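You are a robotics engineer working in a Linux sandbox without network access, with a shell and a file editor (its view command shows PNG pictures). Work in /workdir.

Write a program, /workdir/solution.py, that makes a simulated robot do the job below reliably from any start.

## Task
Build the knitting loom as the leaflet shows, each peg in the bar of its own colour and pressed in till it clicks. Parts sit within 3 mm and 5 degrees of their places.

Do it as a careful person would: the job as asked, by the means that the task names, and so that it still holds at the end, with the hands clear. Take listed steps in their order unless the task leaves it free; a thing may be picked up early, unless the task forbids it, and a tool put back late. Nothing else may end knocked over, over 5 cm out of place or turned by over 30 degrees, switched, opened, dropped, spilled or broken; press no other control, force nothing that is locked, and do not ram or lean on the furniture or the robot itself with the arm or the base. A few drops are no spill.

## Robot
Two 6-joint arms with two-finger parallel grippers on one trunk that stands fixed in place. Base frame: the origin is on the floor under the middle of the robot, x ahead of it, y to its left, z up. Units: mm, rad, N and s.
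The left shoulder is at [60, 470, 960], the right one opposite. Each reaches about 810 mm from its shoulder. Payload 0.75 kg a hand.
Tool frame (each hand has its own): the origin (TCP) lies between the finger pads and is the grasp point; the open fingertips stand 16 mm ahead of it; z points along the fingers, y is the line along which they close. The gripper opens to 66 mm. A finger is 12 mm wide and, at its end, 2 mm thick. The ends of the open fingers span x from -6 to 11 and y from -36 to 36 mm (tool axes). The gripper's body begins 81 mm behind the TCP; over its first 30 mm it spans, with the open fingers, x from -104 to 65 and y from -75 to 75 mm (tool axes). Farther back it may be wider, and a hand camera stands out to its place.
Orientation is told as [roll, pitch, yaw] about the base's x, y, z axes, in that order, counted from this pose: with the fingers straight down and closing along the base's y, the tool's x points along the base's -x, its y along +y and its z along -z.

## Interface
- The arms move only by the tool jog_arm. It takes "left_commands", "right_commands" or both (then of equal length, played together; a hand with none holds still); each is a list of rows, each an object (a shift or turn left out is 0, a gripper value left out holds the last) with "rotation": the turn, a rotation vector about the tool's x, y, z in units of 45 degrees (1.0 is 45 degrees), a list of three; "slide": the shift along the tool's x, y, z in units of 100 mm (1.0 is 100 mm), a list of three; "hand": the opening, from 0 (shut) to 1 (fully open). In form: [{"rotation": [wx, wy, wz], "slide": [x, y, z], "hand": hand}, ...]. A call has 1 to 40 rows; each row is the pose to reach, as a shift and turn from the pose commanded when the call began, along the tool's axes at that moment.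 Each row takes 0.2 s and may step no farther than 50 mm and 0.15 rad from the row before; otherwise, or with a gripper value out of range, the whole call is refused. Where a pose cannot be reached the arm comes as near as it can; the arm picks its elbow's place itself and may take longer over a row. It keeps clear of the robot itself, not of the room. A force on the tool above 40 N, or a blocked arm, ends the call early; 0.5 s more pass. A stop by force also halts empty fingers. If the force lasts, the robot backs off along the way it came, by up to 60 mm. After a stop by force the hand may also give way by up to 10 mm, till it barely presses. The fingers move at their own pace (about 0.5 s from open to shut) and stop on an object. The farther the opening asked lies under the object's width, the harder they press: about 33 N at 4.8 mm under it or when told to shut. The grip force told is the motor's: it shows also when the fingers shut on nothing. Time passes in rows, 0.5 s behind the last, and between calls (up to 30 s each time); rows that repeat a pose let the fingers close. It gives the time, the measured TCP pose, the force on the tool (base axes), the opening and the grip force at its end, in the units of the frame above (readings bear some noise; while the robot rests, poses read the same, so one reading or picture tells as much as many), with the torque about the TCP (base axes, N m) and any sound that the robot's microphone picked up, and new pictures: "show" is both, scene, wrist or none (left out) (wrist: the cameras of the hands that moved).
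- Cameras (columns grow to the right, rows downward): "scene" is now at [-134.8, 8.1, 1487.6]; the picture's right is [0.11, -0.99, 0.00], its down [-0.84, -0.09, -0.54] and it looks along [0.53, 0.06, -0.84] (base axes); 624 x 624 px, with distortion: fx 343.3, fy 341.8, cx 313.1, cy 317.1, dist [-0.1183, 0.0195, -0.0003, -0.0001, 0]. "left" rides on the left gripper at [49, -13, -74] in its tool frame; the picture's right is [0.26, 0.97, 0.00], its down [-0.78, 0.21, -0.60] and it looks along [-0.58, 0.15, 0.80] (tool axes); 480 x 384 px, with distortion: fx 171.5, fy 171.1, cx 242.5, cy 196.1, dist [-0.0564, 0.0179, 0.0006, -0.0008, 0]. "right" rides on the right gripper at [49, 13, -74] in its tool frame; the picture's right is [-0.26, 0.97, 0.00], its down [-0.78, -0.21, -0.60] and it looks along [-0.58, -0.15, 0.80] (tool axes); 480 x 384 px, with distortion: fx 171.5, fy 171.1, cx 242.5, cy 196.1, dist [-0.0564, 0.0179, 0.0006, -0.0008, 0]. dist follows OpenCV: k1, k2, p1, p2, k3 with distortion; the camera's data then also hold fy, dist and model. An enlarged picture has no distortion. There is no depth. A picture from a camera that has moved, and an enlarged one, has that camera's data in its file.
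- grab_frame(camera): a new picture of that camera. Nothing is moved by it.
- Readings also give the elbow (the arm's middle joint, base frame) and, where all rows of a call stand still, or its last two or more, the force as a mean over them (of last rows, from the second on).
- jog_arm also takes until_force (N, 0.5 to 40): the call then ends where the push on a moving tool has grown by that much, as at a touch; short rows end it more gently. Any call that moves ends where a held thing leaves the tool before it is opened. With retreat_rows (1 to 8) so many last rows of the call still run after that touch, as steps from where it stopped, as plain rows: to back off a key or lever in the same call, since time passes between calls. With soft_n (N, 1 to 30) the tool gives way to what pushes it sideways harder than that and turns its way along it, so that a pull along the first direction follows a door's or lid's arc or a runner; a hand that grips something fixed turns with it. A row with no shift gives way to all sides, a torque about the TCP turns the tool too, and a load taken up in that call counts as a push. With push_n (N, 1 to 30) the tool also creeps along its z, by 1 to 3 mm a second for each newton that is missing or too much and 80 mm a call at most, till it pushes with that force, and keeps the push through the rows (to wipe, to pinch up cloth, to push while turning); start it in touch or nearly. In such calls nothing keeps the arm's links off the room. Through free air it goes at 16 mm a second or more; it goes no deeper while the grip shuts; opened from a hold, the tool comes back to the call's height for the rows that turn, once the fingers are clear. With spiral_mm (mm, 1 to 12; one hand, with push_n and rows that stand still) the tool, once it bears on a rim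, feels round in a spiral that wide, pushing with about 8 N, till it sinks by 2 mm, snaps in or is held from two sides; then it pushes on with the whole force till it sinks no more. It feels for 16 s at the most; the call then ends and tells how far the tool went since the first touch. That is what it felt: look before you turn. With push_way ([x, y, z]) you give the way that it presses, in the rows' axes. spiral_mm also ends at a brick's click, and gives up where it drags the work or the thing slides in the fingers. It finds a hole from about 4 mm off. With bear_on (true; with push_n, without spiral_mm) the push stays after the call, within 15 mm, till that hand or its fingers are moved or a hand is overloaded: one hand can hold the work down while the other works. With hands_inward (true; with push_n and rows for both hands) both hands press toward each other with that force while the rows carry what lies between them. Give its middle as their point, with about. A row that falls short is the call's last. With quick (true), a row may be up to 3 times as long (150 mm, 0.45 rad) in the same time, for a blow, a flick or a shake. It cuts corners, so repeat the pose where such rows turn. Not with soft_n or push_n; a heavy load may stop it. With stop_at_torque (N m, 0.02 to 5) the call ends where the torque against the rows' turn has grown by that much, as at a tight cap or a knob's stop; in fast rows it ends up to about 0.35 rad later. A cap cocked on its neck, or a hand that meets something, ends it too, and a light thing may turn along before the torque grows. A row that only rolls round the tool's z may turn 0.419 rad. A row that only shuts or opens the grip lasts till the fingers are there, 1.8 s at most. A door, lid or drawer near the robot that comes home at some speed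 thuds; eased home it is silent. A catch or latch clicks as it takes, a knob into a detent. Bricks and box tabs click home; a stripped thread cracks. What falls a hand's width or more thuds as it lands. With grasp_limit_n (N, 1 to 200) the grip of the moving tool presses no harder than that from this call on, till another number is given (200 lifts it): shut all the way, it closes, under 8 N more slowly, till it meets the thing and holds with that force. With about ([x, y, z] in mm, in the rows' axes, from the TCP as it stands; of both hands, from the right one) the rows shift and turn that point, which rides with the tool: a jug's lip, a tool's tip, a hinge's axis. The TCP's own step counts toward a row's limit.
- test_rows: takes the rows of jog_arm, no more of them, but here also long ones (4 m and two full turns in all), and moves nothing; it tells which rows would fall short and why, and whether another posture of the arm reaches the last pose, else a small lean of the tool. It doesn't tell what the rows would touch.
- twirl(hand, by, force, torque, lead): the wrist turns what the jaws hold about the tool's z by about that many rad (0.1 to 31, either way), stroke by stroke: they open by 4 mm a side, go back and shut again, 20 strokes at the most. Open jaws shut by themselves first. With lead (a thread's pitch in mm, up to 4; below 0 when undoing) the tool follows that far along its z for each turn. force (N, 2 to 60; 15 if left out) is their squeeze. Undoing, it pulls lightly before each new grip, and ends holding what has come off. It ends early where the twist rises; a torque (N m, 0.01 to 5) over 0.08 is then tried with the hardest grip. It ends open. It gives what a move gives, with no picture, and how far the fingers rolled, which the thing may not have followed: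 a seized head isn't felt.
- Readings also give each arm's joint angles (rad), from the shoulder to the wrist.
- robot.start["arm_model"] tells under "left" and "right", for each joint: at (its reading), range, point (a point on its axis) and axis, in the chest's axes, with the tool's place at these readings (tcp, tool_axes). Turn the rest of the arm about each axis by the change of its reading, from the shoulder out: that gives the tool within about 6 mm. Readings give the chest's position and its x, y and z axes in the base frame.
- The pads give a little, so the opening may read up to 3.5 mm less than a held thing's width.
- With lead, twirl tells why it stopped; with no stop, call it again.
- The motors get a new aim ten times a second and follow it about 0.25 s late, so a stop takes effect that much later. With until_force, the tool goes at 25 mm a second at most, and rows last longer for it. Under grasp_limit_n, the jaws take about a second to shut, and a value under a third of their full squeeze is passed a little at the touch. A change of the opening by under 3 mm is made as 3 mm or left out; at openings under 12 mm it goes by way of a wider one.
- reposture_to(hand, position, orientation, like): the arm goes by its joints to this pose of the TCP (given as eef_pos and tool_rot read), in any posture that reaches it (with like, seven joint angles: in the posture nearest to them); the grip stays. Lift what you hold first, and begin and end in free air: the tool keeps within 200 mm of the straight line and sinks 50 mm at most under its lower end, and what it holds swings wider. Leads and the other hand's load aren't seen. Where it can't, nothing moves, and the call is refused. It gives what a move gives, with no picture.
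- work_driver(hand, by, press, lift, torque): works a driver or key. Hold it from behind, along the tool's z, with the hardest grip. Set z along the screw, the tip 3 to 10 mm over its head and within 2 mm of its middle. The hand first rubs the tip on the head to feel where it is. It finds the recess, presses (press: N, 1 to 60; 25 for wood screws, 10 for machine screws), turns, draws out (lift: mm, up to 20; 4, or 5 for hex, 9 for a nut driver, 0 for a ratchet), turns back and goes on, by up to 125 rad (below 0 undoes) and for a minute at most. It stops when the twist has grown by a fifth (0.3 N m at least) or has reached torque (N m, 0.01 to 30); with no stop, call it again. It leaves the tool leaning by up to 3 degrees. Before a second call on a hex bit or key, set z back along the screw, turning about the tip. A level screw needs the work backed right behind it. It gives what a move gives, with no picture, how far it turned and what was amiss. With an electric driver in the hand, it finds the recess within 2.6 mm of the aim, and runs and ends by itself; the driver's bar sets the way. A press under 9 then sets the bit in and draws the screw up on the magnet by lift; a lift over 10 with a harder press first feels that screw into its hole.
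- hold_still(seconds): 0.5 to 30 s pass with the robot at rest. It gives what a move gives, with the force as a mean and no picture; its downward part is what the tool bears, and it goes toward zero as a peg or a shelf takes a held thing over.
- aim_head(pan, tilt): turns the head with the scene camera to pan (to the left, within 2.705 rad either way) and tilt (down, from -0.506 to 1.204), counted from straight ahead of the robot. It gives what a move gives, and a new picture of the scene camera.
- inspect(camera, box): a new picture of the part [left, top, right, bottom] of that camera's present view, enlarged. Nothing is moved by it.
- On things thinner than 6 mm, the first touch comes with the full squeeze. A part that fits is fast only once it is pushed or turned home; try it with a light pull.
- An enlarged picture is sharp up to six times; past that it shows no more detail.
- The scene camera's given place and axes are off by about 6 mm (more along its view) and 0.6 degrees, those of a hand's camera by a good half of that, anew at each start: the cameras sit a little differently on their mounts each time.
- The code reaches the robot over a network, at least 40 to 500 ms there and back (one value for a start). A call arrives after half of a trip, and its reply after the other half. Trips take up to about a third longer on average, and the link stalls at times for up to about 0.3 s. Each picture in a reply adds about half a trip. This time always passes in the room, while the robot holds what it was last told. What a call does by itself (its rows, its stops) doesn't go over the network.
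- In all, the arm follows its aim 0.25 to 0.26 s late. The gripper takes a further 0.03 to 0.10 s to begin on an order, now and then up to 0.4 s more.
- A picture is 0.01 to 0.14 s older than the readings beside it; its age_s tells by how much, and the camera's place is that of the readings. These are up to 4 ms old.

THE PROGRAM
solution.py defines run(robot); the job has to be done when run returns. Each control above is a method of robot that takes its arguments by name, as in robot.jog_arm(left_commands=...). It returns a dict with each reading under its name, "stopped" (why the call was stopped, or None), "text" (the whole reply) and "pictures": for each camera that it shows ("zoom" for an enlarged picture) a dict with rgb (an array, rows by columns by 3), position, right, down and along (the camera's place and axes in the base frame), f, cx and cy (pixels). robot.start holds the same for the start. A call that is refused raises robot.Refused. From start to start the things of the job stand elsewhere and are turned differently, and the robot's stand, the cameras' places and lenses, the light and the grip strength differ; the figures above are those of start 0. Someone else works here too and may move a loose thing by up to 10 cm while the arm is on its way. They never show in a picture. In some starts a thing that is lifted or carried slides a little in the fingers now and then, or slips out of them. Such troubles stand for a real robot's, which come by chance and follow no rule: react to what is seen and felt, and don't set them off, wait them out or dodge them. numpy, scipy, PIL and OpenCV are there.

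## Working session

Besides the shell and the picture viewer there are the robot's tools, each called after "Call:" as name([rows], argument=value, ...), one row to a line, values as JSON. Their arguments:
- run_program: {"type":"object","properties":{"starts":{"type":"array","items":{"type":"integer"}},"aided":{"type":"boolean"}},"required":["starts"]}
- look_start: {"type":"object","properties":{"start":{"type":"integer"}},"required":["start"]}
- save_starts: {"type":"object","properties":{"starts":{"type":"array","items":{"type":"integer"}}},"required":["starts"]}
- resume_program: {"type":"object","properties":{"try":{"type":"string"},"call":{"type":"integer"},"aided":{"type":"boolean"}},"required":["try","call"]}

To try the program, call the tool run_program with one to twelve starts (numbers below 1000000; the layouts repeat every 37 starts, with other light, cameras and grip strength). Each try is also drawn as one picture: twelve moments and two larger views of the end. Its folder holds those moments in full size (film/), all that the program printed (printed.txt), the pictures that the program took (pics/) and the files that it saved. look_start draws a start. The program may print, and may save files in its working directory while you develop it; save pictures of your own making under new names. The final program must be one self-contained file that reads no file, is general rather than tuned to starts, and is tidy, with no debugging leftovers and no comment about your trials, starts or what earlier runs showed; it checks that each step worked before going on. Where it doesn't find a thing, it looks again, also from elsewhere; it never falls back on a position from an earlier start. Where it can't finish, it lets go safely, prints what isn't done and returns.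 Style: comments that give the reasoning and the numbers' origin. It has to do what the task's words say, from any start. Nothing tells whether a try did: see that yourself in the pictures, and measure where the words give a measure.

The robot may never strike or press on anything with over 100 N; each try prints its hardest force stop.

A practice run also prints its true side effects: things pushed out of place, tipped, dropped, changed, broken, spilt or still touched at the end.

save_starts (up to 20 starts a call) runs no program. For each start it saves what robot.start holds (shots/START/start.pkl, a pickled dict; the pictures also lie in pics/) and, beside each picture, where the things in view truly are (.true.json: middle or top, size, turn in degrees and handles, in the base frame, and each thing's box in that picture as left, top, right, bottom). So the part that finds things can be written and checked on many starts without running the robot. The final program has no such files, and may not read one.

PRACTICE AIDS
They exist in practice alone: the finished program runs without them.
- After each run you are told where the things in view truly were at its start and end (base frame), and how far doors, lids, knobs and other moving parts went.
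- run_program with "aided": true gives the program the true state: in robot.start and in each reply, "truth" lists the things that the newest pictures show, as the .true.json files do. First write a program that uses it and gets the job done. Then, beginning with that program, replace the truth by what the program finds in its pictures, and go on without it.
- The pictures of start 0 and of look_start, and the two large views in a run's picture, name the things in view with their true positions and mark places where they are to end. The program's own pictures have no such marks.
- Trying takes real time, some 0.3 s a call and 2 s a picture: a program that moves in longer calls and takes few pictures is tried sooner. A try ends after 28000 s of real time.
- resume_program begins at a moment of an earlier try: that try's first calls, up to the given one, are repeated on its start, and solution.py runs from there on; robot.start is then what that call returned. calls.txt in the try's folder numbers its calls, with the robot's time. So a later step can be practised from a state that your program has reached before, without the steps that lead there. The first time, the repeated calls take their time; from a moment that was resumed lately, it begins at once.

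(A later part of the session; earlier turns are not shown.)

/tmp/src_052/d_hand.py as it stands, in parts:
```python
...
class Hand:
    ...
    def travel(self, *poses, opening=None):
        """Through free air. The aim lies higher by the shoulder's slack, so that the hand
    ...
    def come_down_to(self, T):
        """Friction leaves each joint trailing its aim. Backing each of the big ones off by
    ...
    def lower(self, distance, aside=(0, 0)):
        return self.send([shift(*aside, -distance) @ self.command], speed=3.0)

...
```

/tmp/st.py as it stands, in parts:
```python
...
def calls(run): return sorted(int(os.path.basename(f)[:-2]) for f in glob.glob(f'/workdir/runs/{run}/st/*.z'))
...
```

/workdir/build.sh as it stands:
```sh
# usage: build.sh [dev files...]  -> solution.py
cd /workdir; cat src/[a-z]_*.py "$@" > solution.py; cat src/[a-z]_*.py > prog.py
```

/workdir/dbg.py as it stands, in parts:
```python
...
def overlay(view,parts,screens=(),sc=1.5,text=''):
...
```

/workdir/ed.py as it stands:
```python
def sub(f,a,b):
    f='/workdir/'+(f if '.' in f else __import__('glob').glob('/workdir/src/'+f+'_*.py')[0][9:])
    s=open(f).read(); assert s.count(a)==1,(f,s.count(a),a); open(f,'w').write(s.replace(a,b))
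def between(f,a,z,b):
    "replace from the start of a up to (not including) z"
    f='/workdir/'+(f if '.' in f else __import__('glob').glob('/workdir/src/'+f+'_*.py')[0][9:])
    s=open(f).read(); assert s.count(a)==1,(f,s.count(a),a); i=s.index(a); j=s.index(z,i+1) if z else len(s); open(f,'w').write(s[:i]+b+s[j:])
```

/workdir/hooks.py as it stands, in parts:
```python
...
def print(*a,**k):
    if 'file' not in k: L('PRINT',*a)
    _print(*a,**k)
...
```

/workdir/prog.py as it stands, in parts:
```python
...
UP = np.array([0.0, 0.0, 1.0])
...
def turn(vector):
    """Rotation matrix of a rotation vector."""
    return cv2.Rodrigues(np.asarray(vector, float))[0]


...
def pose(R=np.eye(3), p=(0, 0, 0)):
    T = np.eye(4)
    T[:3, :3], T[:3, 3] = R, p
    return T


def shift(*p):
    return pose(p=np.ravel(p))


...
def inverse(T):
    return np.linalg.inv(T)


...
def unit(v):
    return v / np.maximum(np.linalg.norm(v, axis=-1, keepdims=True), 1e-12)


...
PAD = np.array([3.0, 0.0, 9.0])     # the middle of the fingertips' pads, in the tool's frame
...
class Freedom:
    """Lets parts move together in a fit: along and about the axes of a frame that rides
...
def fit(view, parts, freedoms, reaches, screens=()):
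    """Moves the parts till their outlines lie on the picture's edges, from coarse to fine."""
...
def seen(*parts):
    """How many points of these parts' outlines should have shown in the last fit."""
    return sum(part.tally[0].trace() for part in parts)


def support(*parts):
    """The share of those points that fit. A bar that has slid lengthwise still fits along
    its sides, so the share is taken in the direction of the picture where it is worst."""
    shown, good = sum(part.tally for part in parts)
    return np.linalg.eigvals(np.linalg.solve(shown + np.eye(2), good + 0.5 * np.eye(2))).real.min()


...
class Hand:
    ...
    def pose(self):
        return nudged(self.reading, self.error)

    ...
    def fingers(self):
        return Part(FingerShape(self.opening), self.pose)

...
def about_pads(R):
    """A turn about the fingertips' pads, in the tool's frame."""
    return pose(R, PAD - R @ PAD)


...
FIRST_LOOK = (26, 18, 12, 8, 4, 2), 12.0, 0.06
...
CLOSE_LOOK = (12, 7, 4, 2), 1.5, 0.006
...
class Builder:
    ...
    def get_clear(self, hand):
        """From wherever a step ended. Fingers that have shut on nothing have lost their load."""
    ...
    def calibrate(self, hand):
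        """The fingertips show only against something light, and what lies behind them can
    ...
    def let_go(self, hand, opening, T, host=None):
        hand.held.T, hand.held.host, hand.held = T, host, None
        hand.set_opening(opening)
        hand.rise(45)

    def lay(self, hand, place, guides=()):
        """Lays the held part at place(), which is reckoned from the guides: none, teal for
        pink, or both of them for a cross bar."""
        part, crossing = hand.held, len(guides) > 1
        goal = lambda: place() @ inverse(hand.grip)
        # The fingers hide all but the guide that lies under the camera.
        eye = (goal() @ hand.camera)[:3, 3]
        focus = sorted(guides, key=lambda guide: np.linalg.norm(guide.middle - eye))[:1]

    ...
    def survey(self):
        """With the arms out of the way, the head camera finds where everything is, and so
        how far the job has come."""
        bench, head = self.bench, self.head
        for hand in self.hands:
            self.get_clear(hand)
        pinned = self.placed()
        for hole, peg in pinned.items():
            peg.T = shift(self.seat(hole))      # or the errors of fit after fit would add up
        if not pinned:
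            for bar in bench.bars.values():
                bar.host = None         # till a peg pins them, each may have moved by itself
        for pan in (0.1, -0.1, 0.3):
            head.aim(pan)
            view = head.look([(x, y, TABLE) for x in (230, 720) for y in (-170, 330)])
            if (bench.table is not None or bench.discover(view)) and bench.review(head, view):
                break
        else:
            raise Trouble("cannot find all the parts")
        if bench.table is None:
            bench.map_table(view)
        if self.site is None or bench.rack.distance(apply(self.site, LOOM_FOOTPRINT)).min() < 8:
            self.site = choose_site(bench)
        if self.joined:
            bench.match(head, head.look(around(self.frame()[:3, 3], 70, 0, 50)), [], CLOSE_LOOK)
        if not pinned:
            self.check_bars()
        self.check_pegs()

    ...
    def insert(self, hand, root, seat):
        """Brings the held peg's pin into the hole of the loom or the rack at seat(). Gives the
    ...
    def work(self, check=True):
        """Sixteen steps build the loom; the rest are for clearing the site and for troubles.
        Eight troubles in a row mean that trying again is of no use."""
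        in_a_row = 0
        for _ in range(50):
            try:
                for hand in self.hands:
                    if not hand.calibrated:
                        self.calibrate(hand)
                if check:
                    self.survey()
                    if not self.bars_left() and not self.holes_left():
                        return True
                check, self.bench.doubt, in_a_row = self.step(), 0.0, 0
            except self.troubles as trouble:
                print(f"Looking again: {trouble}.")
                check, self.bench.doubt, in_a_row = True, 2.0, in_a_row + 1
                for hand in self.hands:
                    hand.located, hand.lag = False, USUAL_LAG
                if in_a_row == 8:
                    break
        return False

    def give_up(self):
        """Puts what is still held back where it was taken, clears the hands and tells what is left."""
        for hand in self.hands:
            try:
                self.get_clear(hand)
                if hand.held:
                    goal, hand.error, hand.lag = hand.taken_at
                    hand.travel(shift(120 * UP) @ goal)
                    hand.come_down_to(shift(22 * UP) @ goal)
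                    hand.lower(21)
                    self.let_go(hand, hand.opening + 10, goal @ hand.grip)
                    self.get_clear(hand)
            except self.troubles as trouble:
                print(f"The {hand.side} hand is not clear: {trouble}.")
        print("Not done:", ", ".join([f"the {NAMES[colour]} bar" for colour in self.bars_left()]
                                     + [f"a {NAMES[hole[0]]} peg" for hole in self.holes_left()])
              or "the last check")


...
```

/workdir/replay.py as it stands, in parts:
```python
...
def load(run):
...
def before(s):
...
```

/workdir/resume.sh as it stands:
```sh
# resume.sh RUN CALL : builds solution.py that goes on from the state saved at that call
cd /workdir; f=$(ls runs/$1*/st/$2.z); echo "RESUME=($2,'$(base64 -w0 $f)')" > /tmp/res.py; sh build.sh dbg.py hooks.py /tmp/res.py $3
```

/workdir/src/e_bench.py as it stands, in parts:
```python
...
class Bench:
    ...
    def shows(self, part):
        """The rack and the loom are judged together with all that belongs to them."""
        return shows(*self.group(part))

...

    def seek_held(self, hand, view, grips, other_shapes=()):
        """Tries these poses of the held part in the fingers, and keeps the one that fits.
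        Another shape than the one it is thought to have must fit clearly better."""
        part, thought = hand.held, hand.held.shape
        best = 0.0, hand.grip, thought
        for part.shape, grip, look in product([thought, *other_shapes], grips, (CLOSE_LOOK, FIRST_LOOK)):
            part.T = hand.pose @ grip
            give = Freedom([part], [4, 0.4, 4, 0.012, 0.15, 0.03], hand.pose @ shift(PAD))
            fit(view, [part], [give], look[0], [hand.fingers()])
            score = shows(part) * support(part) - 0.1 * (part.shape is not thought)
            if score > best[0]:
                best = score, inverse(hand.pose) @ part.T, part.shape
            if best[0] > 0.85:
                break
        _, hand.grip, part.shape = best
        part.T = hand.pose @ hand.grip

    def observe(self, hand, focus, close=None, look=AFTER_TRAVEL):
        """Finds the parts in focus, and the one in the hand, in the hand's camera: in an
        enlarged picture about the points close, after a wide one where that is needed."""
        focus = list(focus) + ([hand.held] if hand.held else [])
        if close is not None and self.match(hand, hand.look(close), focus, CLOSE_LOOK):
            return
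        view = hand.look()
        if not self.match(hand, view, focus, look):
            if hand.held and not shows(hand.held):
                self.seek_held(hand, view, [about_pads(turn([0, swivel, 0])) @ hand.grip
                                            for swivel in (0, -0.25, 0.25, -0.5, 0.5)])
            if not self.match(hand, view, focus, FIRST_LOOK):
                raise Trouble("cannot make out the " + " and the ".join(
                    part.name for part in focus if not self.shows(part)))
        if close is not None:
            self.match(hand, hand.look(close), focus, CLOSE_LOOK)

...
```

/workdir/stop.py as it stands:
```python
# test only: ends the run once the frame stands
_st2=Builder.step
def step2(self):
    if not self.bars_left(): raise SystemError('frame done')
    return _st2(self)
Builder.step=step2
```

```bash
cd /workdir; cat src/c_vision.py; sed -n 1,60p dbg.py
```

```text
# ---------------------------------------------------------------- vision

# The shares of red, green and blue in each label's colour.
TINTS = np.array([(0.35, 0.35, 0.30), (0.09, 0.46, 0.45), (0.51, 0.21, 0.28), (0.55, 0.41, 0.04),
                  (0.36, 0.16, 0.48), (0.45, 0.33, 0.22), (0.33, 0.33, 0.33), (0.33, 0.33, 0.33)])


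def classify(image, burnt):
    """A colour label for each pixel; the table's greyish green stays 0."""
    hsv = cv2.cvtColor(cv2.GaussianBlur(image, (0, 0), 0.6) / 255, cv2.COLOR_RGB2HSV)
    hue, saturation, value = cv2.split(hsv)
    chroma = saturation * value
    labels = np.zeros(hue.shape, np.uint8)
    labels[(value < 0.3) & (chroma < 0.13)] = DARK
    # Later rules win. Shade, glare and the light thrown back by the rack all shift a colour.
    for label, low, high, least_saturation, least_chroma in (
            (WOOD, 15, 48, 0.25, 0.12), (WOOD, 48, 72, 0.2, 0.16), (TEAL, 135, 205, 0.3, 0.05),
            (YELLOW, 41, 70, 0.48, 0.2), (YELLOW, 33, 70, 0.68, 0.1), (PURPLE, 250, 328, 0.35, 0.045),
            (PINK, 328, 368, 0.4, 0.09), (PINK, 310, 368, 0.2, 0.22)):
        labels[((hue - low) % 360 < high - low) & (saturation > least_saturation)
               & (chroma > least_chroma)] = label
    # Once its red is at the top of the scale, more light turns pink pale and violet.
    labels[burnt & (labels == 0) & (hue > 280) & (saturation > 0.12)] = PINK
    return labels


class View:
    """One picture with its lens; T is the camera's pose, as reported until it is set."""

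    def __init__(self, picture, gain=1.0):
        self.image = (picture["rgb"] * gain).astype(np.float32)
        self.burnt = np.uint8(picture["rgb"].max(2) > 245)
        self.light, self.labels = self.image ** 1.7, classify(self.image, self.burnt > 0)
        self.size = np.array(self.labels.shape[::-1])
        self.focal = np.array([picture["f"], picture.get("fy", picture["f"])])
        self.middle = np.array([picture["cx"], picture["cy"]])
        self.distortion = picture.get("dist", np.zeros(5))
        self.T = from_axes([picture["right"], picture["down"], picture["along"]],
                           picture["position"])

    def project(self, points):
        """Pixels of points in the base frame; what is behind the camera lands outside."""
        local = apply(inverse(self.T), points)
        x, y = (local[..., i] / np.maximum(local[..., 2], 1e-3) for i in (0, 1))
        k1, k2, p1, p2 = self.distortion[:4]
        r2 = np.minimum(x * x + y * y, 4.0)
        k = 1 + k1 * r2 + k2 * r2 * r2
        bent = np.stack([x * k + 2 * p1 * x * y + p2 * (r2 + 2 * x * x),
                         y * k + 2 * p2 * x * y + p1 * (r2 + 2 * y * y)], -1)
        return np.where(local[..., 2:] > 20, bent * self.focal + self.middle, -1e3)

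    def labels_at(self, pixels):
        """Outside the picture counts as DARK: hidden, like what is behind the robot."""
        return cv2.remap(self.labels, np.clip(pixels, -1e3, 1e4).astype(np.float32), None,
                         cv2.INTER_NEAREST, borderValue=DARK)


def white_balance(view):
    """Gains that give the table one standard colour, whatever the light and the camera."""
    pixels = view.project(np.array([[(x, y, TABLE) for x in range(290, 680, 15)
                                     for y in range(-90, 220, 15)]]))
    column, row = pixels[view.labels_at(pixels) != DARK].round().astype(int).T
    if len(row) < 50:
        return np.ones(3)
    return np.array([160, 160, 140]) / np.median(view.image[row, column], 0)


def hidden_by(part, eye, points):
    centre, rays = apply(part.T, part.shape.centre) - eye, unit(points - eye)
    near = centre @ centre - (rays @ centre) ** 2 < part.shape.radius ** 2
    hidden = np.zeros(len(points), bool)
    if near.any():
        back = inverse(part.T)
        hidden[near] = part.shape.blocks_sight(apply(back, eye), apply(back, points[near]))
    return hidden


def edge_strength(shades, rim, faint):
    """Shadows change the light and not the hue, so hue weighs more; a hole is only darker."""
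    change = shades[:, 11:-9] - shades[:, 9:-11]
    grey = change.mean(2)
    strength = np.sqrt(((change - grey[..., None]) ** 2).sum(2) + 0.3 * grey ** 2)
    strength[rim], strength[faint] = 1.7 * np.maximum(-grey[rim], 0), 1.7 * abs(grey[faint])
    return strength


def find_edges(view, parts, screens, reach):
    """Seeks each visible point of the parts' outlines up to reach pixels across the outline.

    Gives the part's index, the point in its frame, the pixel found, the normal in the
    picture, whether an edge was found and whether it is a hole's. Screens only hide things."""
    eye, rows = view.T[:3, 3], []
    for i, part in enumerate(parts):
        edge = part.shape.outline(apply(inverse(part.T), eye))
        R = part.T[:3, :3]
        rows.append(np.c_[edge[:, :3], apply(part.T, edge[:, :3]), edge[:, 3:6] @ R.T,
                          edge[:, 6:9] @ R.T, edge[:, 9], np.full((len(edge), 2), (i, part.colour))])
    rows = np.vstack(rows)
    pixel = view.project(rows[:, 3:6])
    rows = rows[((pixel > 3) & (pixel < view.size - 4)).all(1) & ((rows[:, 12] == 0) | (reach <= 4))]
    local, point, tangent, out = np.split(rows[:, :12], 4, 1)
    rim, index, colour = rows[:, 12] > 0, *rows[:, 13:].T.astype(int)
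    side = unit(np.cross(point - eye, tangent))
    side *= np.sign(dot(side, out))[:, None]
    # Against a thing of the same colour just behind it, an outline shows faintly or not at all.
    beside = point + side * np.linalg.norm(point - eye, axis=1)[:, None] * 1.5 / view.focal[0]
    keep, faint = colour != UNKNOWN, np.zeros(len(rows), bool)
    for other in list(parts) + list(screens):
        keep[keep] = ~hidden_by(other, eye, point[keep])
        alike = keep & ~rim & (colour == other.colour)
        faint[alike] |= hidden_by(other, eye, eye + 3 * (beside[alike] - eye))
    keep &= ~faint | (reach <= 4) & np.array([isinstance(part.shape, PegShape) for part in parts])[index]
    local, point, tangent, side, rim, faint, index, colour = (
        a[keep] for a in (local, point, tangent, side, rim, faint, index, colour))
    pixel = view.project(point)
    if not keep.any():
        return index, local, pixel, pixel, rim, rim
    normal = unit(view.project(point + 0.1 * tangent) - pixel)[:, ::-1] * (1, -1)
    normal *= np.sign(dot(normal, view.project(point + 0.1 * side) - pixel))[:, None]

    # Half-pixel samples across the outline, with 5 pixels to spare at both ends.
    offsets = np.arange(-reach - 5, reach + 5.1, 0.5)
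    grid = (pixel[:, None] + offsets[:, None] * normal[:, None]).astype(np.float32)
    along = np.float32(normal[:, None, ::-1] * (1, -1))
    shades, light = (np.mean([cv2.remap(image, grid + step * along, None, cv2.INTER_CUBIC,
                                        borderMode=cv2.BORDER_REPLICATE) for step in (-1, 0, 1)], 0)
                     for image in (view.image, view.light))
    labels, offsets = view.labels_at(grid), offsets[10:-10]
    strength = edge_strength(shades, rim, faint)
    own = labels == colour[:, None]
    # A part's glow tints the table beside it, and the rack's glow turns a peg's side grey;
    # still the inner side of a true edge is the nearer to the part's colour.
    away = np.linalg.norm((shades + 10) / (shades + 10).sum(2, keepdims=True) - TINTS[colour, None], axis=2)
    nearer = away[:, 6:-14] < away[:, 14:-6] - 0.04
    inside = own[:, 7:-13] | own[:, 4:-16] | own[:, :-20]
    inside |= (reach <= 4) & nearer & np.isin(labels[:, 6:-14], (0, DARK))
    # Sunlight bleaches a light part, yellow by way of the colour of wood, and makes the table
    # beside it glow. Then the part's side of an edge is only known as the brighter one.
    bleached = own | (labels == 0) | (labels == WOOD) & (colour == YELLOW)[:, None]
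    bleached &= cv2.remap(view.burnt, grid, None, cv2.INTER_NEAREST) > 0
    glare = (bleached[:, 6:-14] & np.isin(colour, (PINK, YELLOW, WOOD))[:, None]
             & ((shades[:, 6:-14] - shades[:, 14:-6]).mean(2) > 10))
    inside |= glare
    outside = (rim | faint)[:, None] | ~own[:, 14:-6] | nearer | glare & (shades[:, 14:-6, 1] > 170)
    peak = np.zeros_like(inside)
    peak[:, 1:-1] = (strength[:, 1:-1] >= strength[:, :-2]) & (strength[:, 1:-1] > strength[:, 2:])
    score = (inside & outside & peak & (strength > 10)) * strength / (1 + (1.5 * offsets / reach) ** 2)
    # Part of the blur comes before the camera's gamma, which shifts an edge towards its dark
    # side. With a power of 1.7 undone, light and dark parts show their true size.
    exact = edge_strength(light, rim, faint)
    row, found = np.arange(len(score)), score.max(1) > 0
    near = np.clip(score.argmax(1)[:, None] + np.arange(-2, 3), 1, len(offsets) - 2)
    best = near[row, exact[row[:, None], near].argmax(1)]
    before, at, after = (exact[row, best + k] for k in (-1, 0, 1))
    bend = np.minimum(before - 2 * at + after, -1e-6)
    offset = found * (offsets[best] + 0.25 * np.clip((before - after) / bend, -1, 1))
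    # Deep shade and the robot's black parts tell nothing; and where a finger begins just
    # beyond the edge, it may be the finger's own.
    keep = found | (colour == DARK) | ~faint & (shades[:, shades.shape[1] // 2 - 2].max(1) > 70)
    stride = 0.1 / np.maximum(dot(normal, view.project(point + 0.1 * side) - pixel), 1e-3)
    for screen in screens:
        keep &= ~hidden_by(screen, eye, point + side * (stride * (offset + 2))[:, None])
    return tuple(a[keep] for a in (index, local, pixel + offset[:, None] * normal, normal, found, rim))


class Freedom:
    """Lets parts move together in a fit: along and about the axes of a frame that rides
    with the first of them, each with the spread that is to be expected (0: not at all)."""

    def __init__(self, members, spread, frame=None):
        self.members, self.spread, self.moved = members, np.array(spread, float), np.zeros(6)
        self.anchor = np.eye(4) if frame is None else inverse(members[0].T) @ frame

    def slopes(self, points, gradients):
        frame = self.members[0].T @ self.anchor
        R, arms = frame[:3, :3], points - frame[:3, 3]
        return np.c_[gradients @ R, np.cross(arms, gradients) @ R] * self.spread

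    def move(self, step):
        self.moved += step
        frame, step = self.members[0].T @ self.anchor, step * self.spread
        change = frame @ pose(turn(step[3:]), step[:3]) @ inverse(frame)
        for member in self.members:
            member.T = change @ member.T


def fit(view, parts, freedoms, reaches, screens=()):
    """Moves the parts till their outlines lie on the picture's edges, from coarse to fine."""
    for reach in reaches:
        index, local, pixel, normal, found, rim = find_edges(view, parts, screens, reach)
        member = [np.array([part in freedom.members for part in parts])[index, None]
                  for freedom in freedoms]
        for softening in (2.0, 1.4, 1.0, None):
            T = np.array([part.T for part in parts])[index]
            points = np.einsum("nij,nj->ni", T[:, :3, :3], local) + T[:, :3, 3]
            shown = view.project(points)
            miss = dot(shown - pixel, normal)
            if softening is None:
                break
            gradients = np.stack([dot(view.project(points + 0.01 * axis) - shown, normal) * 100
                                  for axis in np.eye(3)], 1)
            J = np.hstack([f.slopes(points, gradients) * m for f, m in zip(freedoms, member)])
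            # Far misses are other edges and count little. Neighbouring points err alike,
            # so each is trusted a third as much as its scatter alone would say.
            scatter = max(0.25, reach / 6) * softening
            weight = found / (1 + (miss / scatter) ** 2) / (3 * scatter) ** 2
            step = -np.linalg.solve(J.T @ (J * weight[:, None]) + np.eye(J.shape[1]),
                                    J.T @ (weight * miss) + np.concatenate([f.moved for f in freedoms]))
            for freedom, piece in zip(freedoms, step.reshape(-1, 6)):
                freedom.move(piece)
    # A point fits within 1 pixel or 0.35 mm. The tally sums the normals' outer products,
    # of the points that should show and of those that fit. Holes count little: three of
    # them still fit a bar that has slid by one hole, and must not outvote its ends.
    fits = found & (abs(miss) < np.maximum(1.0, 0.35 * np.linalg.norm(gradients, axis=1)))
    normal = normal * np.where(rim, 0.4, 1.0)[:, None]
    for i, part in enumerate(parts):
        part.tally = np.array([normal[rows].T @ normal[rows] for rows in (index == i, (index == i) & fits)])


def seen(*parts):
    """How many points of these parts' outlines should have shown in the last fit."""
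    return sum(part.tally[0].trace() for part in parts)


def support(*parts):
    """The share of those points that fit. A bar that has slid lengthwise still fits along
    its sides, so the share is taken in the direction of the picture where it is worst."""
    shown, good = sum(part.tally for part in parts)
    return np.linalg.eigvals(np.linalg.solve(shown + np.eye(2), good + 0.5 * np.eye(2))).real.min()


def shows(*parts):
    """In its place a part has 0.5 to 1, by blur and shade; out of it, 0.2 or less."""
    return seen(*parts) >= 20 and support(*parts) > 0.4


def rectangle(length, width, T=np.eye(4)):
    def beyond(u, v):
        local = apply(inverse(T), np.dstack([u, v, 0 * u]))
        return np.maximum(abs(local[..., 0]) - length / 2, abs(local[..., 1]) - width / 2)
    return beyond


def discs(centres, radius):
    return lambda u, v: np.min([np.hypot(u - x, v - y) for x, y in centres], 0) - radius


def search(view, layers, size, centre, radius, yaw=0.0, known=()):
    """Poses of a thing on the table, within a quarter turn of yaw, the likeliest first.

    Each layer is (colours, height, distance from a figure, gap): laid onto the plane at that
    height, the picture should show the colours in the figure and others from gap beyond
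    it, which allows for side faces and camera error. What is hidden, or is one of the known
    parts, counts nothing."""
    cell = 2.0

    def grid(half):
        steps = np.arange(-(half // cell), half // cell + 1) * cell
        return np.meshgrid(steps, steps)

    (x, y), (u, v) = grid(radius + size / 2), grid(size / 2 + 25)
    yaws = yaw + np.arange(-30, 30) * np.pi / 60
    scores = np.zeros((len(yaws),) + x.shape, np.float32)
    for colours, height, figure, gap in layers:
        plane = np.dstack([x + centre[0], y + centre[1], 0 * x + height])
        labels = view.labels_at(view.project(plane))
        for part in known:
            labels[hidden_by(part, view.T[:3, 3], plane.reshape(-1, 3)).reshape(x.shape)] = DARK
        own = np.isin(labels, colours).astype(np.float32)
        other = (labels != DARK) - own
        for score, a in zip(scores, yaws):
            beyond = figure(u * np.cos(a) + v * np.sin(a), v * np.cos(a) - u * np.sin(a))
            core, ring = beyond < 0, (beyond > gap) & (beyond < gap + 12)
            core, ring = core / core.sum(), ring / ring.sum()
            score += (cv2.filter2D(own, -1, core - ring, borderType=cv2.BORDER_CONSTANT)
                      - 0.5 * cv2.filter2D(other, -1, core, borderType=cv2.BORDER_CONSTANT))
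    best, way = scores.max(0), scores.argmax(0)
    best[np.hypot(x, y) > radius] = 0
    poses = []
    while best.max() > 0.15:
        at = np.unravel_index(best.argmax(), best.shape)
        poses.append(flat(x[at] + centre[0], y[at] + centre[1], yaws[way[at]]))
        best[np.hypot(x - x[at], y - y[at]) < 30] = 0
    return poses


import json,glob,os,pickle,time
np.set_printoptions(suppress=True,precision=2,linewidth=170)
def overlay(view,parts,screens=(),sc=1.5,text=''):
    im=cv2.resize(np.clip(view.image,0,255).astype(np.uint8)[:,:,::-1],None,fx=sc,fy=sc,interpolation=cv2.INTER_CUBIC).copy()
    index,local,pixel,normal,found,_=find_edges(view,parts,screens,2)
    if len(index):
        T=np.array([p.T for p in parts])[index]; uv=view.project(np.einsum('nij,nj->ni',T[:,:3,:3],local)+T[:,:3,3]); r=dot(uv-pixel,normal)
        for p,e,f in zip(uv,r,found):
            x,y=np.round((p+.5)*sc-.5).astype(int); im[y:y+1+(sc>1.2),x:x+1+(sc>1.2)]=(255,0,0) if f and abs(e)<1 else (0,0,255)
    cv2.putText(im,text,(3,14),0,.45,(0,0,0),3); cv2.putText(im,text,(3,14),0,.45,(255,255,255),1)
    return im
def loadpic(f):
    d=json.load(open(f[:-4]+'.json')); d['rgb']=cv2.imread(f)[:,:,::-1].copy(); return d
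def L(*a): print(*a,file=open('log.txt','a'))
S6=np.repeat([1,180/np.pi],3)
class Spy:
    def __init__(s,robot): s._r=robot; s.start=robot.start; s.Refused=robot.Refused; s.n=0; s.seen=set(); s.clock=0; s.truth=None
    def __getattr__(s,name):
        def call(**k):
            s.n+=1; r=getattr(s._r,name)(**k); s.clock=r.get('clock',s.clock); s.truth=r.get('truth',s.truth)
            for l in r['text'].split('\n'):
                if l and not l.startswith(('left','right','chest','clock','head pan','stops so','taken')) and 'it has an f' not in l:
                    key=(name,l[:14])
                    if name in('inspect','grab_frame','aim_head') and key in s.seen: continue
                    s.seen.add(key); L('   TEXT',s.n,name,l[:230])
            new=set(r)-s.seen; s.seen|=new
            new=[k for k in new if not k.startswith(('left','right','taken')) and 'it has an f' not in k]
            if new and s.n>1: L('   KEYS',{k:str(r[k])[:80] for k in new})
            return r
        return call
```

```bash
cd /workdir; cat > /tmp/sh1.py <<'EOF'
import sys; sys.path.insert(0,'/workdir')
from replay import *
S=load('054_start535'); s=S[72]
b,hand,v,focus,look=before(s); part=hand.held; g0=hand.grip.copy(); print(g0.round(2), hand.opening)
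across = g0[:3, 1] * np.sign(g0[1, 1])
askew = unit(np.cross(across, (0, 1, 0))) * np.arccos(min(across[1], 1))
centred = shift(across * (across @ (PAD - g0[:3, 3]))) @ g0
g=about_pads(turn(askew))@centred; print(askew,g.round(2),PAD)
ims=[]
for along in (0,-8,8,-16,16):
  for sw in (0,-.12,.12):
   for look in (CLOSE_LOOK,FIRST_LOOK):
    part.T=hand.pose@about_pads(turn([0,sw,0]))@g@shift(along,0,0)
    if along==0 and sw==0: ims.append(overlay(v,[part],[hand.fingers()],1,'guess'))
    give = Freedom([part], [4, 0.4, 4, 0.012, 0.15, 0.03], hand.pose @ shift(PAD))
    fit(v,[part],[give],look[0],[hand.fingers()])
    G=inverse(hand.pose)@part.T
    print(along,sw,look[1],round(seen(part)),round(support(part),2),G[:3,3],G[:3,0]*57.3,G[:3,2]*57.3)
    if along==0 and sw==0: ims.append(overlay(v,[part],[hand.fingers()],1,'fit'))
cv2.imwrite('m.png',np.hstack([ims[0],ims[1],ims[3]]))
EOF
python /tmp/sh1.py
```

```text
[[ 0.57  0.51 -0.64 13.04]
 [ 0.72 -0.69  0.1  -1.53]
 [-0.39 -0.52 -0.76 18.37]
 [ 0.    0.    0.    1.  ]] 19.2
[-0.58  0.   -0.57] [[ 0.79  0.   -0.61 12.18]
 [ 0.   -1.    0.    0.  ]
 [-0.61 -0.   -0.79 19.25]
 [ 0.    0.    0.    1.  ]] [3. 0. 9.]
0 0 1.5 139 0.32 [12.26  0.04 17.4 ] [ 44.14   1.7  -36.5 ] [-36.49  -0.83 -44.17]
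0 0 12.0 139 0.32 [12.27  0.05 17.4 ] [ 44.14   1.69 -36.5 ] [-36.49  -0.8  -44.17]
0 -0.12 1.5 141 0.29 [11.88  0.01 17.68] [ 44.22   1.81 -36.4 ] [-36.39  -0.85 -44.25]
0 -0.12 12.0 140 0.33 [11.66 -0.   17.87] [ 44.27   1.93 -36.33] [-36.33  -0.83 -44.31]
0 0.12 1.5 141 0.31 [12.89  0.06 16.87] [ 44.02   1.49 -36.65] [-36.64  -0.81 -44.04]
0 0.12 12.0 141 0.3 [12.99  0.07 16.82] [ 43.99   1.45 -36.68] [-36.68  -0.77 -44.02]
-8 0 1.5 150 0.78 [ 6.01 -0.19 22.72] [ 43.86   1.19 -36.86] [-36.87   0.31 -43.86]
-8 0 12.0 150 0.78 [ 6.   -0.19 22.72] [ 43.86   1.2  -36.85] [-36.87   0.32 -43.86]
-8 -0.12 1.5 150 0.78 [ 6.   -0.19 22.72] [ 43.86   1.21 -36.85] [-36.86   0.28 -43.87]
-8 -0.12 12.0 149 0.78 [ 5.99 -0.19 22.72] [ 43.87   1.21 -36.84] [-36.85   0.28 -43.87]
-8 0.12 1.5 150 0.78 [ 6.01 -0.18 22.72] [ 43.86   1.19 -36.86] [-36.87   0.34 -43.86]
-8 0.12 12.0 150 0.78 [ 6.01 -0.19 22.72] [ 43.85   1.19 -36.86] [-36.87   0.34 -43.86]
8 0 1.5 137 0.22 [16.34  0.16 14.06] [ 43.33   0.32 -37.49] [-37.49  -0.31 -43.34]
8 0 12.0 139 0.22 [16.08  0.16 14.3 ] [ 43.34   0.34 -37.48] [-37.47  -0.26 -43.35]
8 -0.12 1.5 132 0.17 [18.03  0.4  14.99] [ 45.25   0.87 -35.14] [-35.14  -0.7  -45.26]
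8 -0.12 12.0 143 0.21 [15.78  0.13 14.5 ] [ 43.43   0.49 -37.38] [-37.38  -0.36 -43.43]
8 0.12 1.5 140 0.22 [16.09  0.16 14.28] [ 43.35   0.35 -37.47] [-37.47  -0.29 -43.35]
8 0.12 12.0 139 0.22 [16.11  0.16 14.28] [ 43.34   0.32 -37.49] [-37.49  -0.26 -43.34]
-16 0 1.5 100 0.35 [ 3.02  0.15 25.75] [ 43.23   0.2  -37.61] [-37.61  -0.28 -43.23]
-16 0 12.0 149 0.78 [ 5.99 -0.19 22.73] [ 43.87   1.21 -36.85] [-36.86   0.29 -43.87]
-16 -0.12 1.5 99 0.35 [ 3.12  0.13 25.64] [ 43.27   0.27 -37.56] [-37.56  -0.3  -43.27]
-16 -0.12 12.0 149 0.76 [ 5.98 -0.18 22.74] [ 43.87   1.23 -36.84] [-36.85   0.22 -43.88]
-16 0.12 1.5 99 0.36 [ 2.98  0.17 25.81] [ 43.22   0.19 -37.62] [-37.61  -0.32 -43.22]
-16 0.12 12.0 99 0.35 [ 3.01  0.16 25.77] [ 43.23   0.2  -37.61] [-37.61  -0.29 -43.23]
16 0 1.5 114 0.49 [28.17  0.33  3.9 ] [ 43.54   0.6  -37.25] [-37.24  -0.36 -43.54]
16 0 12.0 112 0.48 [28.02  0.3   3.98] [ 43.49   0.5  -37.3 ] [-37.3   -0.4  -43.49]
16 -0.12 1.5 109 0.42 [27.37  0.38  6.21] [ 44.33   0.45 -36.3 ] [-36.3   -0.37 -44.33]
16 -0.12 12.0 114 0.48 [28.14  0.33  3.93] [ 43.54   0.6  -37.24] [-37.24  -0.4  -43.54]
16 0.12 1.5 107 0.46 [27.75  0.3   4.25] [ 43.45   0.45 -37.35] [-37.35  -0.39 -43.45]
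16 0.12 12.0 108 0.42 [27.38  0.24  4.48] [ 43.32   0.24 -37.51] [-37.51  -0.34 -43.32]
```

View /workdir/m.png

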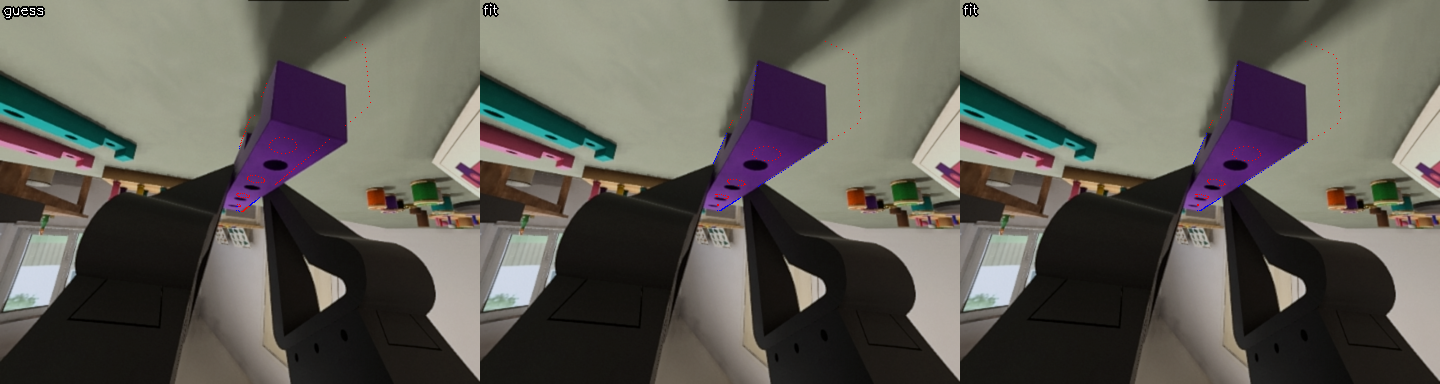

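```bash
cd /workdir; cp -r src /tmp/src_054; cat > /tmp/e1.py <<'EOF'
import sys; sys.path.insert(0,'/workdir')
from ed import *
between('e','    def seek_held(','    def observe(','''    def seek_held(self, hand, view, grips, other_shapes=()):
        """Tries these poses of the held part in the fingers, also slid along its length, and
        keeps the one that fits, or else the first. A slide, or another shape than the one it
        is thought to have, must fit clearly better."""
        part, thought = hand.held, hand.held.shape
        length, best = UP if part in self.pegs else np.array([1, 0, 0]), (0.0, grips[0], thought)
        for slide, part.shape, grip, look in product(
                (0, -8, 8, -16, 16), [thought, *other_shapes], grips, (CLOSE_LOOK, FIRST_LOOK)):
            part.T = hand.pose @ grip @ shift(slide * length)
            give = Freedom([part], [4, 0.4, 4, 0.012, 0.15, 0.03], hand.pose @ shift(PAD))
            fit(view, [part], [give], look[0], [hand.fingers()])
            score = shows(part) * support(part) - 0.1 * (part.shape is not thought) - abs(slide) / 160
            if score > best[0]:
                best = score, inverse(hand.pose) @ part.T, part.shape
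            if best[0] > 0.85:
                break
        _, hand.grip, part.shape = best
        part.T = hand.pose @ hand.grip

''')
sub('g','''    def lay(self, hand, place, guides=()):''','''    def put_back(self, hand):
        """Sets the held part down where it was taken, by the arm's readings alone."""
        self.get_clear(hand)
        if hand.held:
            goal, hand.error, hand.lag = hand.taken_at
            hand.travel(shift(120 * UP) @ goal)
            hand.come_down_to(shift(22 * UP) @ goal)
            hand.lower(21)
            self.let_go(hand, hand.opening + 10, goal @ hand.grip)
            self.get_clear(hand)

    def lay(self, hand, place, guides=()):''')
sub('g','''                self.get_clear(hand)
                if hand.held:
                    goal, hand.error, hand.lag = hand.taken_at
                    hand.travel(shift(120 * UP) @ goal)
                    hand.come_down_to(shift(22 * UP) @ goal)
                    hand.lower(21)
                    self.let_go(hand, hand.opening + 10, goal @ hand.grip)
                    self.get_clear(hand)
            except''','''                self.put_back(hand)
            except''')
sub('g','''        """Puts what is still held back where it was taken, clears the hands and tells what is left."""''','''        """Empties and clears the hands, and tells what is left to do."""''')
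sub('g','''        Eight troubles in a row mean that trying again is of no use."""''','''        After three troubles in a row a held bar is taken anew; after eight, trying is of no use."""''')
sub('g','''                        self.calibrate(hand)
                if check:''','''                        self.calibrate(hand)
                    if in_a_row == 3 and hand.held in self.bench.bars.values():
                        self.put_back(hand)
                if check:''')
EOF
python /tmp/e1.py; cat ed.py; grep -n "def seek_held" -A22 src/e_bench.py; cat src/d_hand.py; python -c "
import sys; exec(open('/tmp/st.py').read()); print(calls('054_start535'))"
```

```text
def sub(f,a,b):
    f='/workdir/'+(f if '.' in f else __import__('glob').glob('/workdir/src/'+f+'_*.py')[0][9:])
    s=open(f).read(); assert s.count(a)==1,(f,s.count(a),a); open(f,'w').write(s.replace(a,b))
def between(f,a,z,b):
    "replace from the start of a up to (not including) z"
    f='/workdir/'+(f if '.' in f else __import__('glob').glob('/workdir/src/'+f+'_*.py')[0][9:])
    s=open(f).read(); assert s.count(a)==1,(f,s.count(a),a); i=s.index(a); j=s.index(z,i+1) if z else len(s); open(f,'w').write(s[:i]+b+s[j:])
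220:    def seek_held(self, hand, view, grips, other_shapes=()):
221-        """Tries these poses of the held part in the fingers, also slid along its length, and
222-        keeps the one that fits, or else the first. A slide, or another shape than the one it
223-        is thought to have, must fit clearly better."""
224-        part, thought = hand.held, hand.held.shape
225-        length, best = UP if part in self.pegs else np.array([1, 0, 0]), (0.0, grips[0], thought)
226-        for slide, part.shape, grip, look in product(
227-                (0, -8, 8, -16, 16), [thought, *other_shapes], grips, (CLOSE_LOOK, FIRST_LOOK)):
228-            part.T = hand.pose @ grip @ shift(slide * length)
229-            give = Freedom([part], [4, 0.4, 4, 0.012, 0.15, 0.03], hand.pose @ shift(PAD))
230-            fit(view, [part], [give], look[0], [hand.fingers()])
231-            score = shows(part) * support(part) - 0.1 * (part.shape is not thought) - abs(slide) / 160
232-            if score > best[0]:
233-                best = score, inverse(hand.pose) @ part.T, part.shape
234-            if best[0] > 0.85:
235-                break
236-        _, hand.grip, part.shape = best
237-        part.T = hand.pose @ hand.grip
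238-
239-    def observe(self, hand, focus, close=None, look=AFTER_TRAVEL):
240-        """Finds the parts in focus, and the one in the hand, in the hand's camera: in an
241-        enlarged picture about the points close, after a wide one where that is needed."""
242-        focus = list(focus) + ([hand.held] if hand.held else [])
# ---------------------------------------------------------------- one arm

FULL_OPENING = 66.0
JOINTS = [0, 1, 3, 4, 5, 6]         # the arm is told as seven joints; the third is fixed
STIFFNESS = np.array([60.0, 260.0, 380.0, 11.0, 180.0, 10.0])    # N m / rad, from pressing
WRIST = (0.0, 0.0, -200.0)          # the wrist's middle in the tool's frame
UPPER_ARM, FOREARM = 306.0, 300.0
BODY, TRUNK = (-10, 0, -100), 275   # the robot keeps this point of the gripper beyond x = 262
USUAL_LAG = np.r_[-7 * UP, 0, 0, 0]
STRETCH = 592.0                     # shoulder to wrist, at the most; the elbow is straight at 606


class Trouble(Exception):
    """A step did not go as it should."""


class Arm:
    """The arm's kinematics, from the model that the robot gives."""

    def __init__(self, start, side):
        model = start["arm_model"][side]
        chest = from_axes(start["chest axes"], start["chest position"])
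        self.zero = np.array(model["at"])[JOINTS]
        self.points = apply(chest, np.array(model["point"])[JOINTS])
        self.axes = unit(np.array(model["axis"])[JOINTS]) @ chest[:3, :3].T
        self.tool = chest @ from_axes(model["tool_axes"], model["tcp"])
        self.shoulder = self.points[1]

    def forward(self, angles):
        """The tool's pose and its Jacobian."""
        T, points, axes = np.eye(4), [], []
        for point, axis, angle in zip(self.points, self.axes, angles - self.zero):
            points.append(apply(T, point))
            axes.append(T[:3, :3] @ axis)
            R = turn(axis * angle)
            T = T @ pose(R, point - R @ point)
        T = T @ self.tool
        return T, np.c_[np.cross(axes, T[:3, 3] - points), axes].T

    def solve(self, T, angles):
        """Joint angles for a pose, near the given ones."""
        scale = np.repeat([1.0, 200.0], 3)
        for _ in range(40):
            reached, J = self.forward(angles)
            miss, J = difference(T, reached) * scale, J * scale[:, None]
            if np.linalg.norm(miss) < 0.01:
                break
            step = np.linalg.solve(J.T @ J + 0.5 * np.eye(6), J.T @ miss)
            angles = angles + step * min(1, 0.3 / abs(step).max())
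        return angles

    def strain(self, T):
        """How awkward a pose is. With the elbow or the wrist nearly straight, small errors
        swing the joints widely; the tool's roll ends 3 rad from straight ahead."""
        line = apply(T, WRIST) - self.shoulder
        span, out, roll = np.linalg.norm(line), unit(line * (1, 1, 0)), abs(self.roll(T))
        if span > STRETCH or roll > 2.6 or apply(T, BODY)[0] < TRUNK:
            return np.inf
        upper = np.arcsin(line[2] / span) + np.arccos(
            (UPPER_ARM ** 2 + span ** 2 - FOREARM ** 2) / (2 * UPPER_ARM * span))
        elbow = self.shoulder + UPPER_ARM * (out * np.cos(upper) + UP * np.sin(upper))
        forearm = unit(apply(T, WRIST) - elbow)
        # The shoulder's range ends at 0.155 rad, and a wrist that bends upward flips over.
        if upper < 0.17 or T[:3, 2] @ np.cross(np.cross(UP, out), forearm) < -0.05:
            return np.inf
        bend = np.arccos(T[:3, 2] @ forearm)
        # On the left, the upper arm reaches over the leaflet: it is 265 mm high, and with
        # its near corner 240 mm from the shoulder the arm clears it by 10 mm at 0.3 rad.
        too_low = (0.3 - upper) * (elbow[1] > 280)
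        excess = (span - 515) / 35, (0.45 - bend) / 0.15, (roll - 1.9) / 0.2, too_low / 0.012
        return (np.maximum(excess, 0) ** 2).sum()

    def roll(self, T):
        """The tool's heading, counted from the arm's own."""
        return wrap(heading(np.cross(T[:3, 1], UP)) - heading(T[:3, 3] - self.shoulder))

    def drawn_in(self, T):
        """The pose, shifted towards the shoulder as far as is needed to reach it."""
        line = apply(T, WRIST) - self.shoulder
        excess = np.hypot(*line[:2]) - np.sqrt(max(STRETCH ** 2 - line[2] ** 2, 0))
        return shift(-max(excess, 0) * unit(line * (1, 1, 0))) @ T


class Hand:
    """Keeps three poses of the tool apart: the command, the reading and the true one."""

    def __init__(self, robot, side):
        self.robot, self.side, self.arm = robot, side, Arm(robot.start, side)
        self.note(robot.start)
        self.command, self.order = self.reading.copy(), FULL_OPENING
        self.error = np.zeros(6)    # from the reading to the true pose, found in pictures
        self.lag = USUAL_LAG        # from the reading to the command, after coming down
        self.wide = View(robot.start["pictures"][side])
        self.told_camera = inverse(self.reading) @ self.wide.T
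        self.camera, self.gain = self.told_camera.copy(), np.ones(3)
        self.slack = 0.04           # the shoulder's lag going down less that going up
        self.calibrated, self.located = False, False    # are camera and error known?
        self.held, self.grip = None, None       # a part, and its pose in the tool's frame
        self.taken_at = None                    # pose, error and lag when it was taken

    @property
    def pose(self):
        return nudged(self.reading, self.error)

    def note(self, reply):
        roll, pitch, yaw = reply[self.side + "_tool_rot"]
        self.reading = pose(turn([0, 0, yaw]) @ turn([0, pitch, 0]) @ turn([roll, 0, 0])
                            @ FINGERS_DOWN, reply[self.side + "_eef_pos"])
        self.angles = np.array(reply[self.side + "_joint angles"])[JOINTS]
        self.force = np.array(reply[self.side + "_contact_force"])
        self.opening = reply[self.side + "_width"]

    def fingers(self):
        return Part(FingerShape(self.opening), self.pose)

    def look(self, points=None):
        """A picture of the hand's camera; with points, enlarged to just hold them."""
        if points is None:
            reply, name = self.robot.grab_frame(camera=self.side), self.side
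        else:
            self.wide.T = self.pose @ self.camera
            box = box_around(self.wide, points)
            reply, name = self.robot.inspect(camera=self.side, box=box), "zoom"
        view = View(reply["pictures"][name], self.gain)
        self.reading = view.T @ inverse(self.told_camera)   # steadier than the pose told
        view.T = self.pose @ self.camera
        return view

    def find_camera(self, view):
        """The camera sits up to 15 mm off its told place, mostly along its view, and a degree
        askew. The black fingertips show where it is; None if they do not show."""
        view = copy(view)
        view.T = self.told_camera
        view.image = 2 * np.minimum(view.image.max(2, keepdims=True), 110).repeat(3, 2)     # black or not
        tries = [Part(FingerShape(self.opening), shift(depth * view.T[:3, 2])) for depth in (0, 8, -8)]
        for fingers in tries:
            fit(view, [fingers], [Freedom([fingers], np.repeat([5, 0.012], 3))], (16, 12, 8, 4, 3, 2))
        fingers = max(tries, key=support)
        return inverse(fingers.T) @ view.T if support(fingers) > 0.7 else None

    def send(self, commands, opening=None, speed=30.0, may_stop=False):
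        """Plays straight lines through the commands, speed mm a row; gives what was heard."""
        self.order = self.order if opening is None else opening
        poses, last, heard = [], self.command, ""
        for command in commands:
            change = difference(command, last)
            count = int(max(np.linalg.norm(change[:3]) / speed, np.linalg.norm(change[3:]) / 0.12)) + 1
            poses += [nudged(last, change * (i + 1) / count) for i in range(count)]
            last = command
        for first in range(0, len(poses), 40):
            rows, back = [], inverse(self.command)
            for T in poses[first:first + 40]:
                rows.append({"slide": ((back @ T)[:3, 3] / 100).tolist(),
                             "rotation": (turn_vector(back @ T).round(7) / (np.pi / 4)).tolist(),
                             "hand": self.order / FULL_OPENING})
            reply = self.robot.jog_arm(**{self.side + "_commands": rows})
            self.note(reply)
            heard += str(reply.get("heard", ""))
            # A stop resets the command to where the hand is; so does, untold, a pose out of reach.
            # Sag and friction alone leave the hand up to 50 mm behind.
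            trail = difference(T, self.reading)
            short = not may_stop and (np.linalg.norm(trail[:3]) > 60 or np.linalg.norm(trail[3:]) > 0.25)
            self.command = T
            if reply["stopped"] or short:
                self.command = self.reading
                if may_stop:
                    break
                raise Trouble(reply["stopped"] or "the arm falls short")
        if self.held and self.opening < 4:
            raise Trouble("the fingers are empty")
        return heard

    def rest_at(self, position):
        """Rows count from the robot's last command, of which we can lose track. This move is
        given in the base frame, so after it the command is known again."""
        reply = self.robot.reposture_to(hand=self.side, position=position.tolist(), orientation=[0, 0, 0],
                                        like=np.insert(self.angles, 2, 0).tolist())
        self.note(reply)
        self.command = self.reading if reply["stopped"] else pose(FINGERS_DOWN, position)

    def set_opening(self, opening):
        self.send([self.command] * 4, opening)

    def command_for(self, T):
        return nudged(nudged(T, -self.error), self.lag)

    def strain(self, T):
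        return self.arm.strain(self.command_for(T))

    def with_joints(self, command, *change):
        """The command with the aims of its first joints changed."""
        change = np.pad(change, (0, 6 - len(change)))
        return self.arm.forward(self.arm.solve(command, self.angles) + change)[0]

    def shoulder_lag(self):
        return (self.arm.solve(self.command, self.angles) - self.arm.solve(self.reading, self.angles))[1]

    def travel(self, *poses, opening=None):
        """Through free air. The aim lies higher by the shoulder's slack, so that the hand
        never sags under these poses, and a wide turn goes by way of straight ahead."""
        commands, last = [], self.command
        for T in poses:
            command = self.command_for(T)
            reach = (command[:3, 3] - self.arm.shoulder) * (1, 1, 0)
            command = self.arm.drawn_in(shift(self.slack * np.linalg.norm(reach) * UP) @ command)
            if abs(self.arm.roll(command) - self.arm.roll(last)) > 2.0:
                middle = (command[:3, 3] + last[:3, 3]) / 2
                commands.append(self.arm.drawn_in(
                    pose(tool_turn(heading(middle - self.arm.shoulder), 0.2), middle)))
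            commands.append(command)
            last = command
        self.send(commands, opening)

    def come_down_to(self, T):
        """Friction leaves each joint trailing its aim. Backing each of the big ones off by
        more than its slack first (some 45 mm up and 8 aside) makes that lag repeat to about
        0.5 mm. The last leg slopes inward, which keeps a nearly straight elbow bending."""
        command = self.command_for(T)
        leg = 12 * UP + 4 * unit((command[:3, 3] - self.arm.shoulder) * (1, 1, 0))
        top = shift(leg) @ command
        away = apply(self.with_joints(top, 0.014, -self.slack - 0.02, -0.035), WRIST) - apply(top, WRIST)
        way = [shift(share * away) @ top for share in (1, 1, 1, 0.7, 0.45, 0.25, 0.1, 0)]
        way += [shift(share * leg) @ command for share in (0.65, 0.3, 0)]
        if self.pose[2, 3] < T[2, 3] + 6:
            way.insert(0, shift(8 * UP) @ self.with_joints(self.command, 0, -self.slack))
        self.send(way, speed=25.0)

    def learn_lag(self, share):
        """After a picture: the pose told with it differs by 1 or 2 mm from that of a move."""
        self.lag = self.lag + share * (difference(self.command, self.reading) - self.lag)
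        if self.lag[2] < -16:       # friction explains 11 mm at the most
            raise Trouble("something holds the hand up")

    def lower(self, distance, aside=(0, 0)):
        return self.send([shift(*aside, -distance) @ self.command], speed=3.0)

    def rise(self, height):
        """Straight up. The shoulder's slack is taken up first: while it sticks, the wrist
        alone would follow and drag the fingers several mm sideways."""
        going_down, taut = self.shoulder_lag(), self.with_joints(self.command, 0, -self.slack)
        self.send([taut] + [shift(z * UP) @ taut for z in (3, 7, 12, 18) if z < height]
                  + [self.arm.drawn_in(shift(height * UP) @ taut)], speed=20.0)
        self.slack += np.clip(going_down - self.shoulder_lag() - self.slack, -0.01, 0.01) / 2

    def press(self, command, force, point):
        """Presses straight down at point: each joint's aim is set ahead by its share of the
        load. Merely aiming lower would push outward just as hard."""
        load = np.r_[-force * UP, np.cross(point - self.pose[:3, 3], -force * UP)]
        loaded = self.with_joints(command, *(load @ self.arm.forward(self.angles)[1] / 1000 / STIFFNESS))
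        return self.send([loaded] * 3, speed=4.0, may_stop=True)


def box_around(view, points, margin=8):
    """A box of the picture's own shape around these points, enlarging six times at most."""
    pixels = np.clip(view.project(np.array(points)), 0, view.size)
    low, high = pixels.min(0) - margin, pixels.max(0) + margin
    size = view.size * np.clip(((high - low) / view.size).max(), 1 / 6, 1)
    corner = np.clip((low + high - size) / 2, 0, view.size - size)
    return np.r_[corner, corner + size].round().astype(int).tolist()


def about_pads(R):
    """A turn about the fingertips' pads, in the tool's frame."""
    return pose(R, PAD - R @ PAD)


[16, 37, 62, 85, 109, 162, 190, 218, 236, 247, 258, 269, 280, 291, 302]
```

```bash
cd /workdir; sh resume.sh 054_start535 236 stop.py
```

```text
(no output)
```

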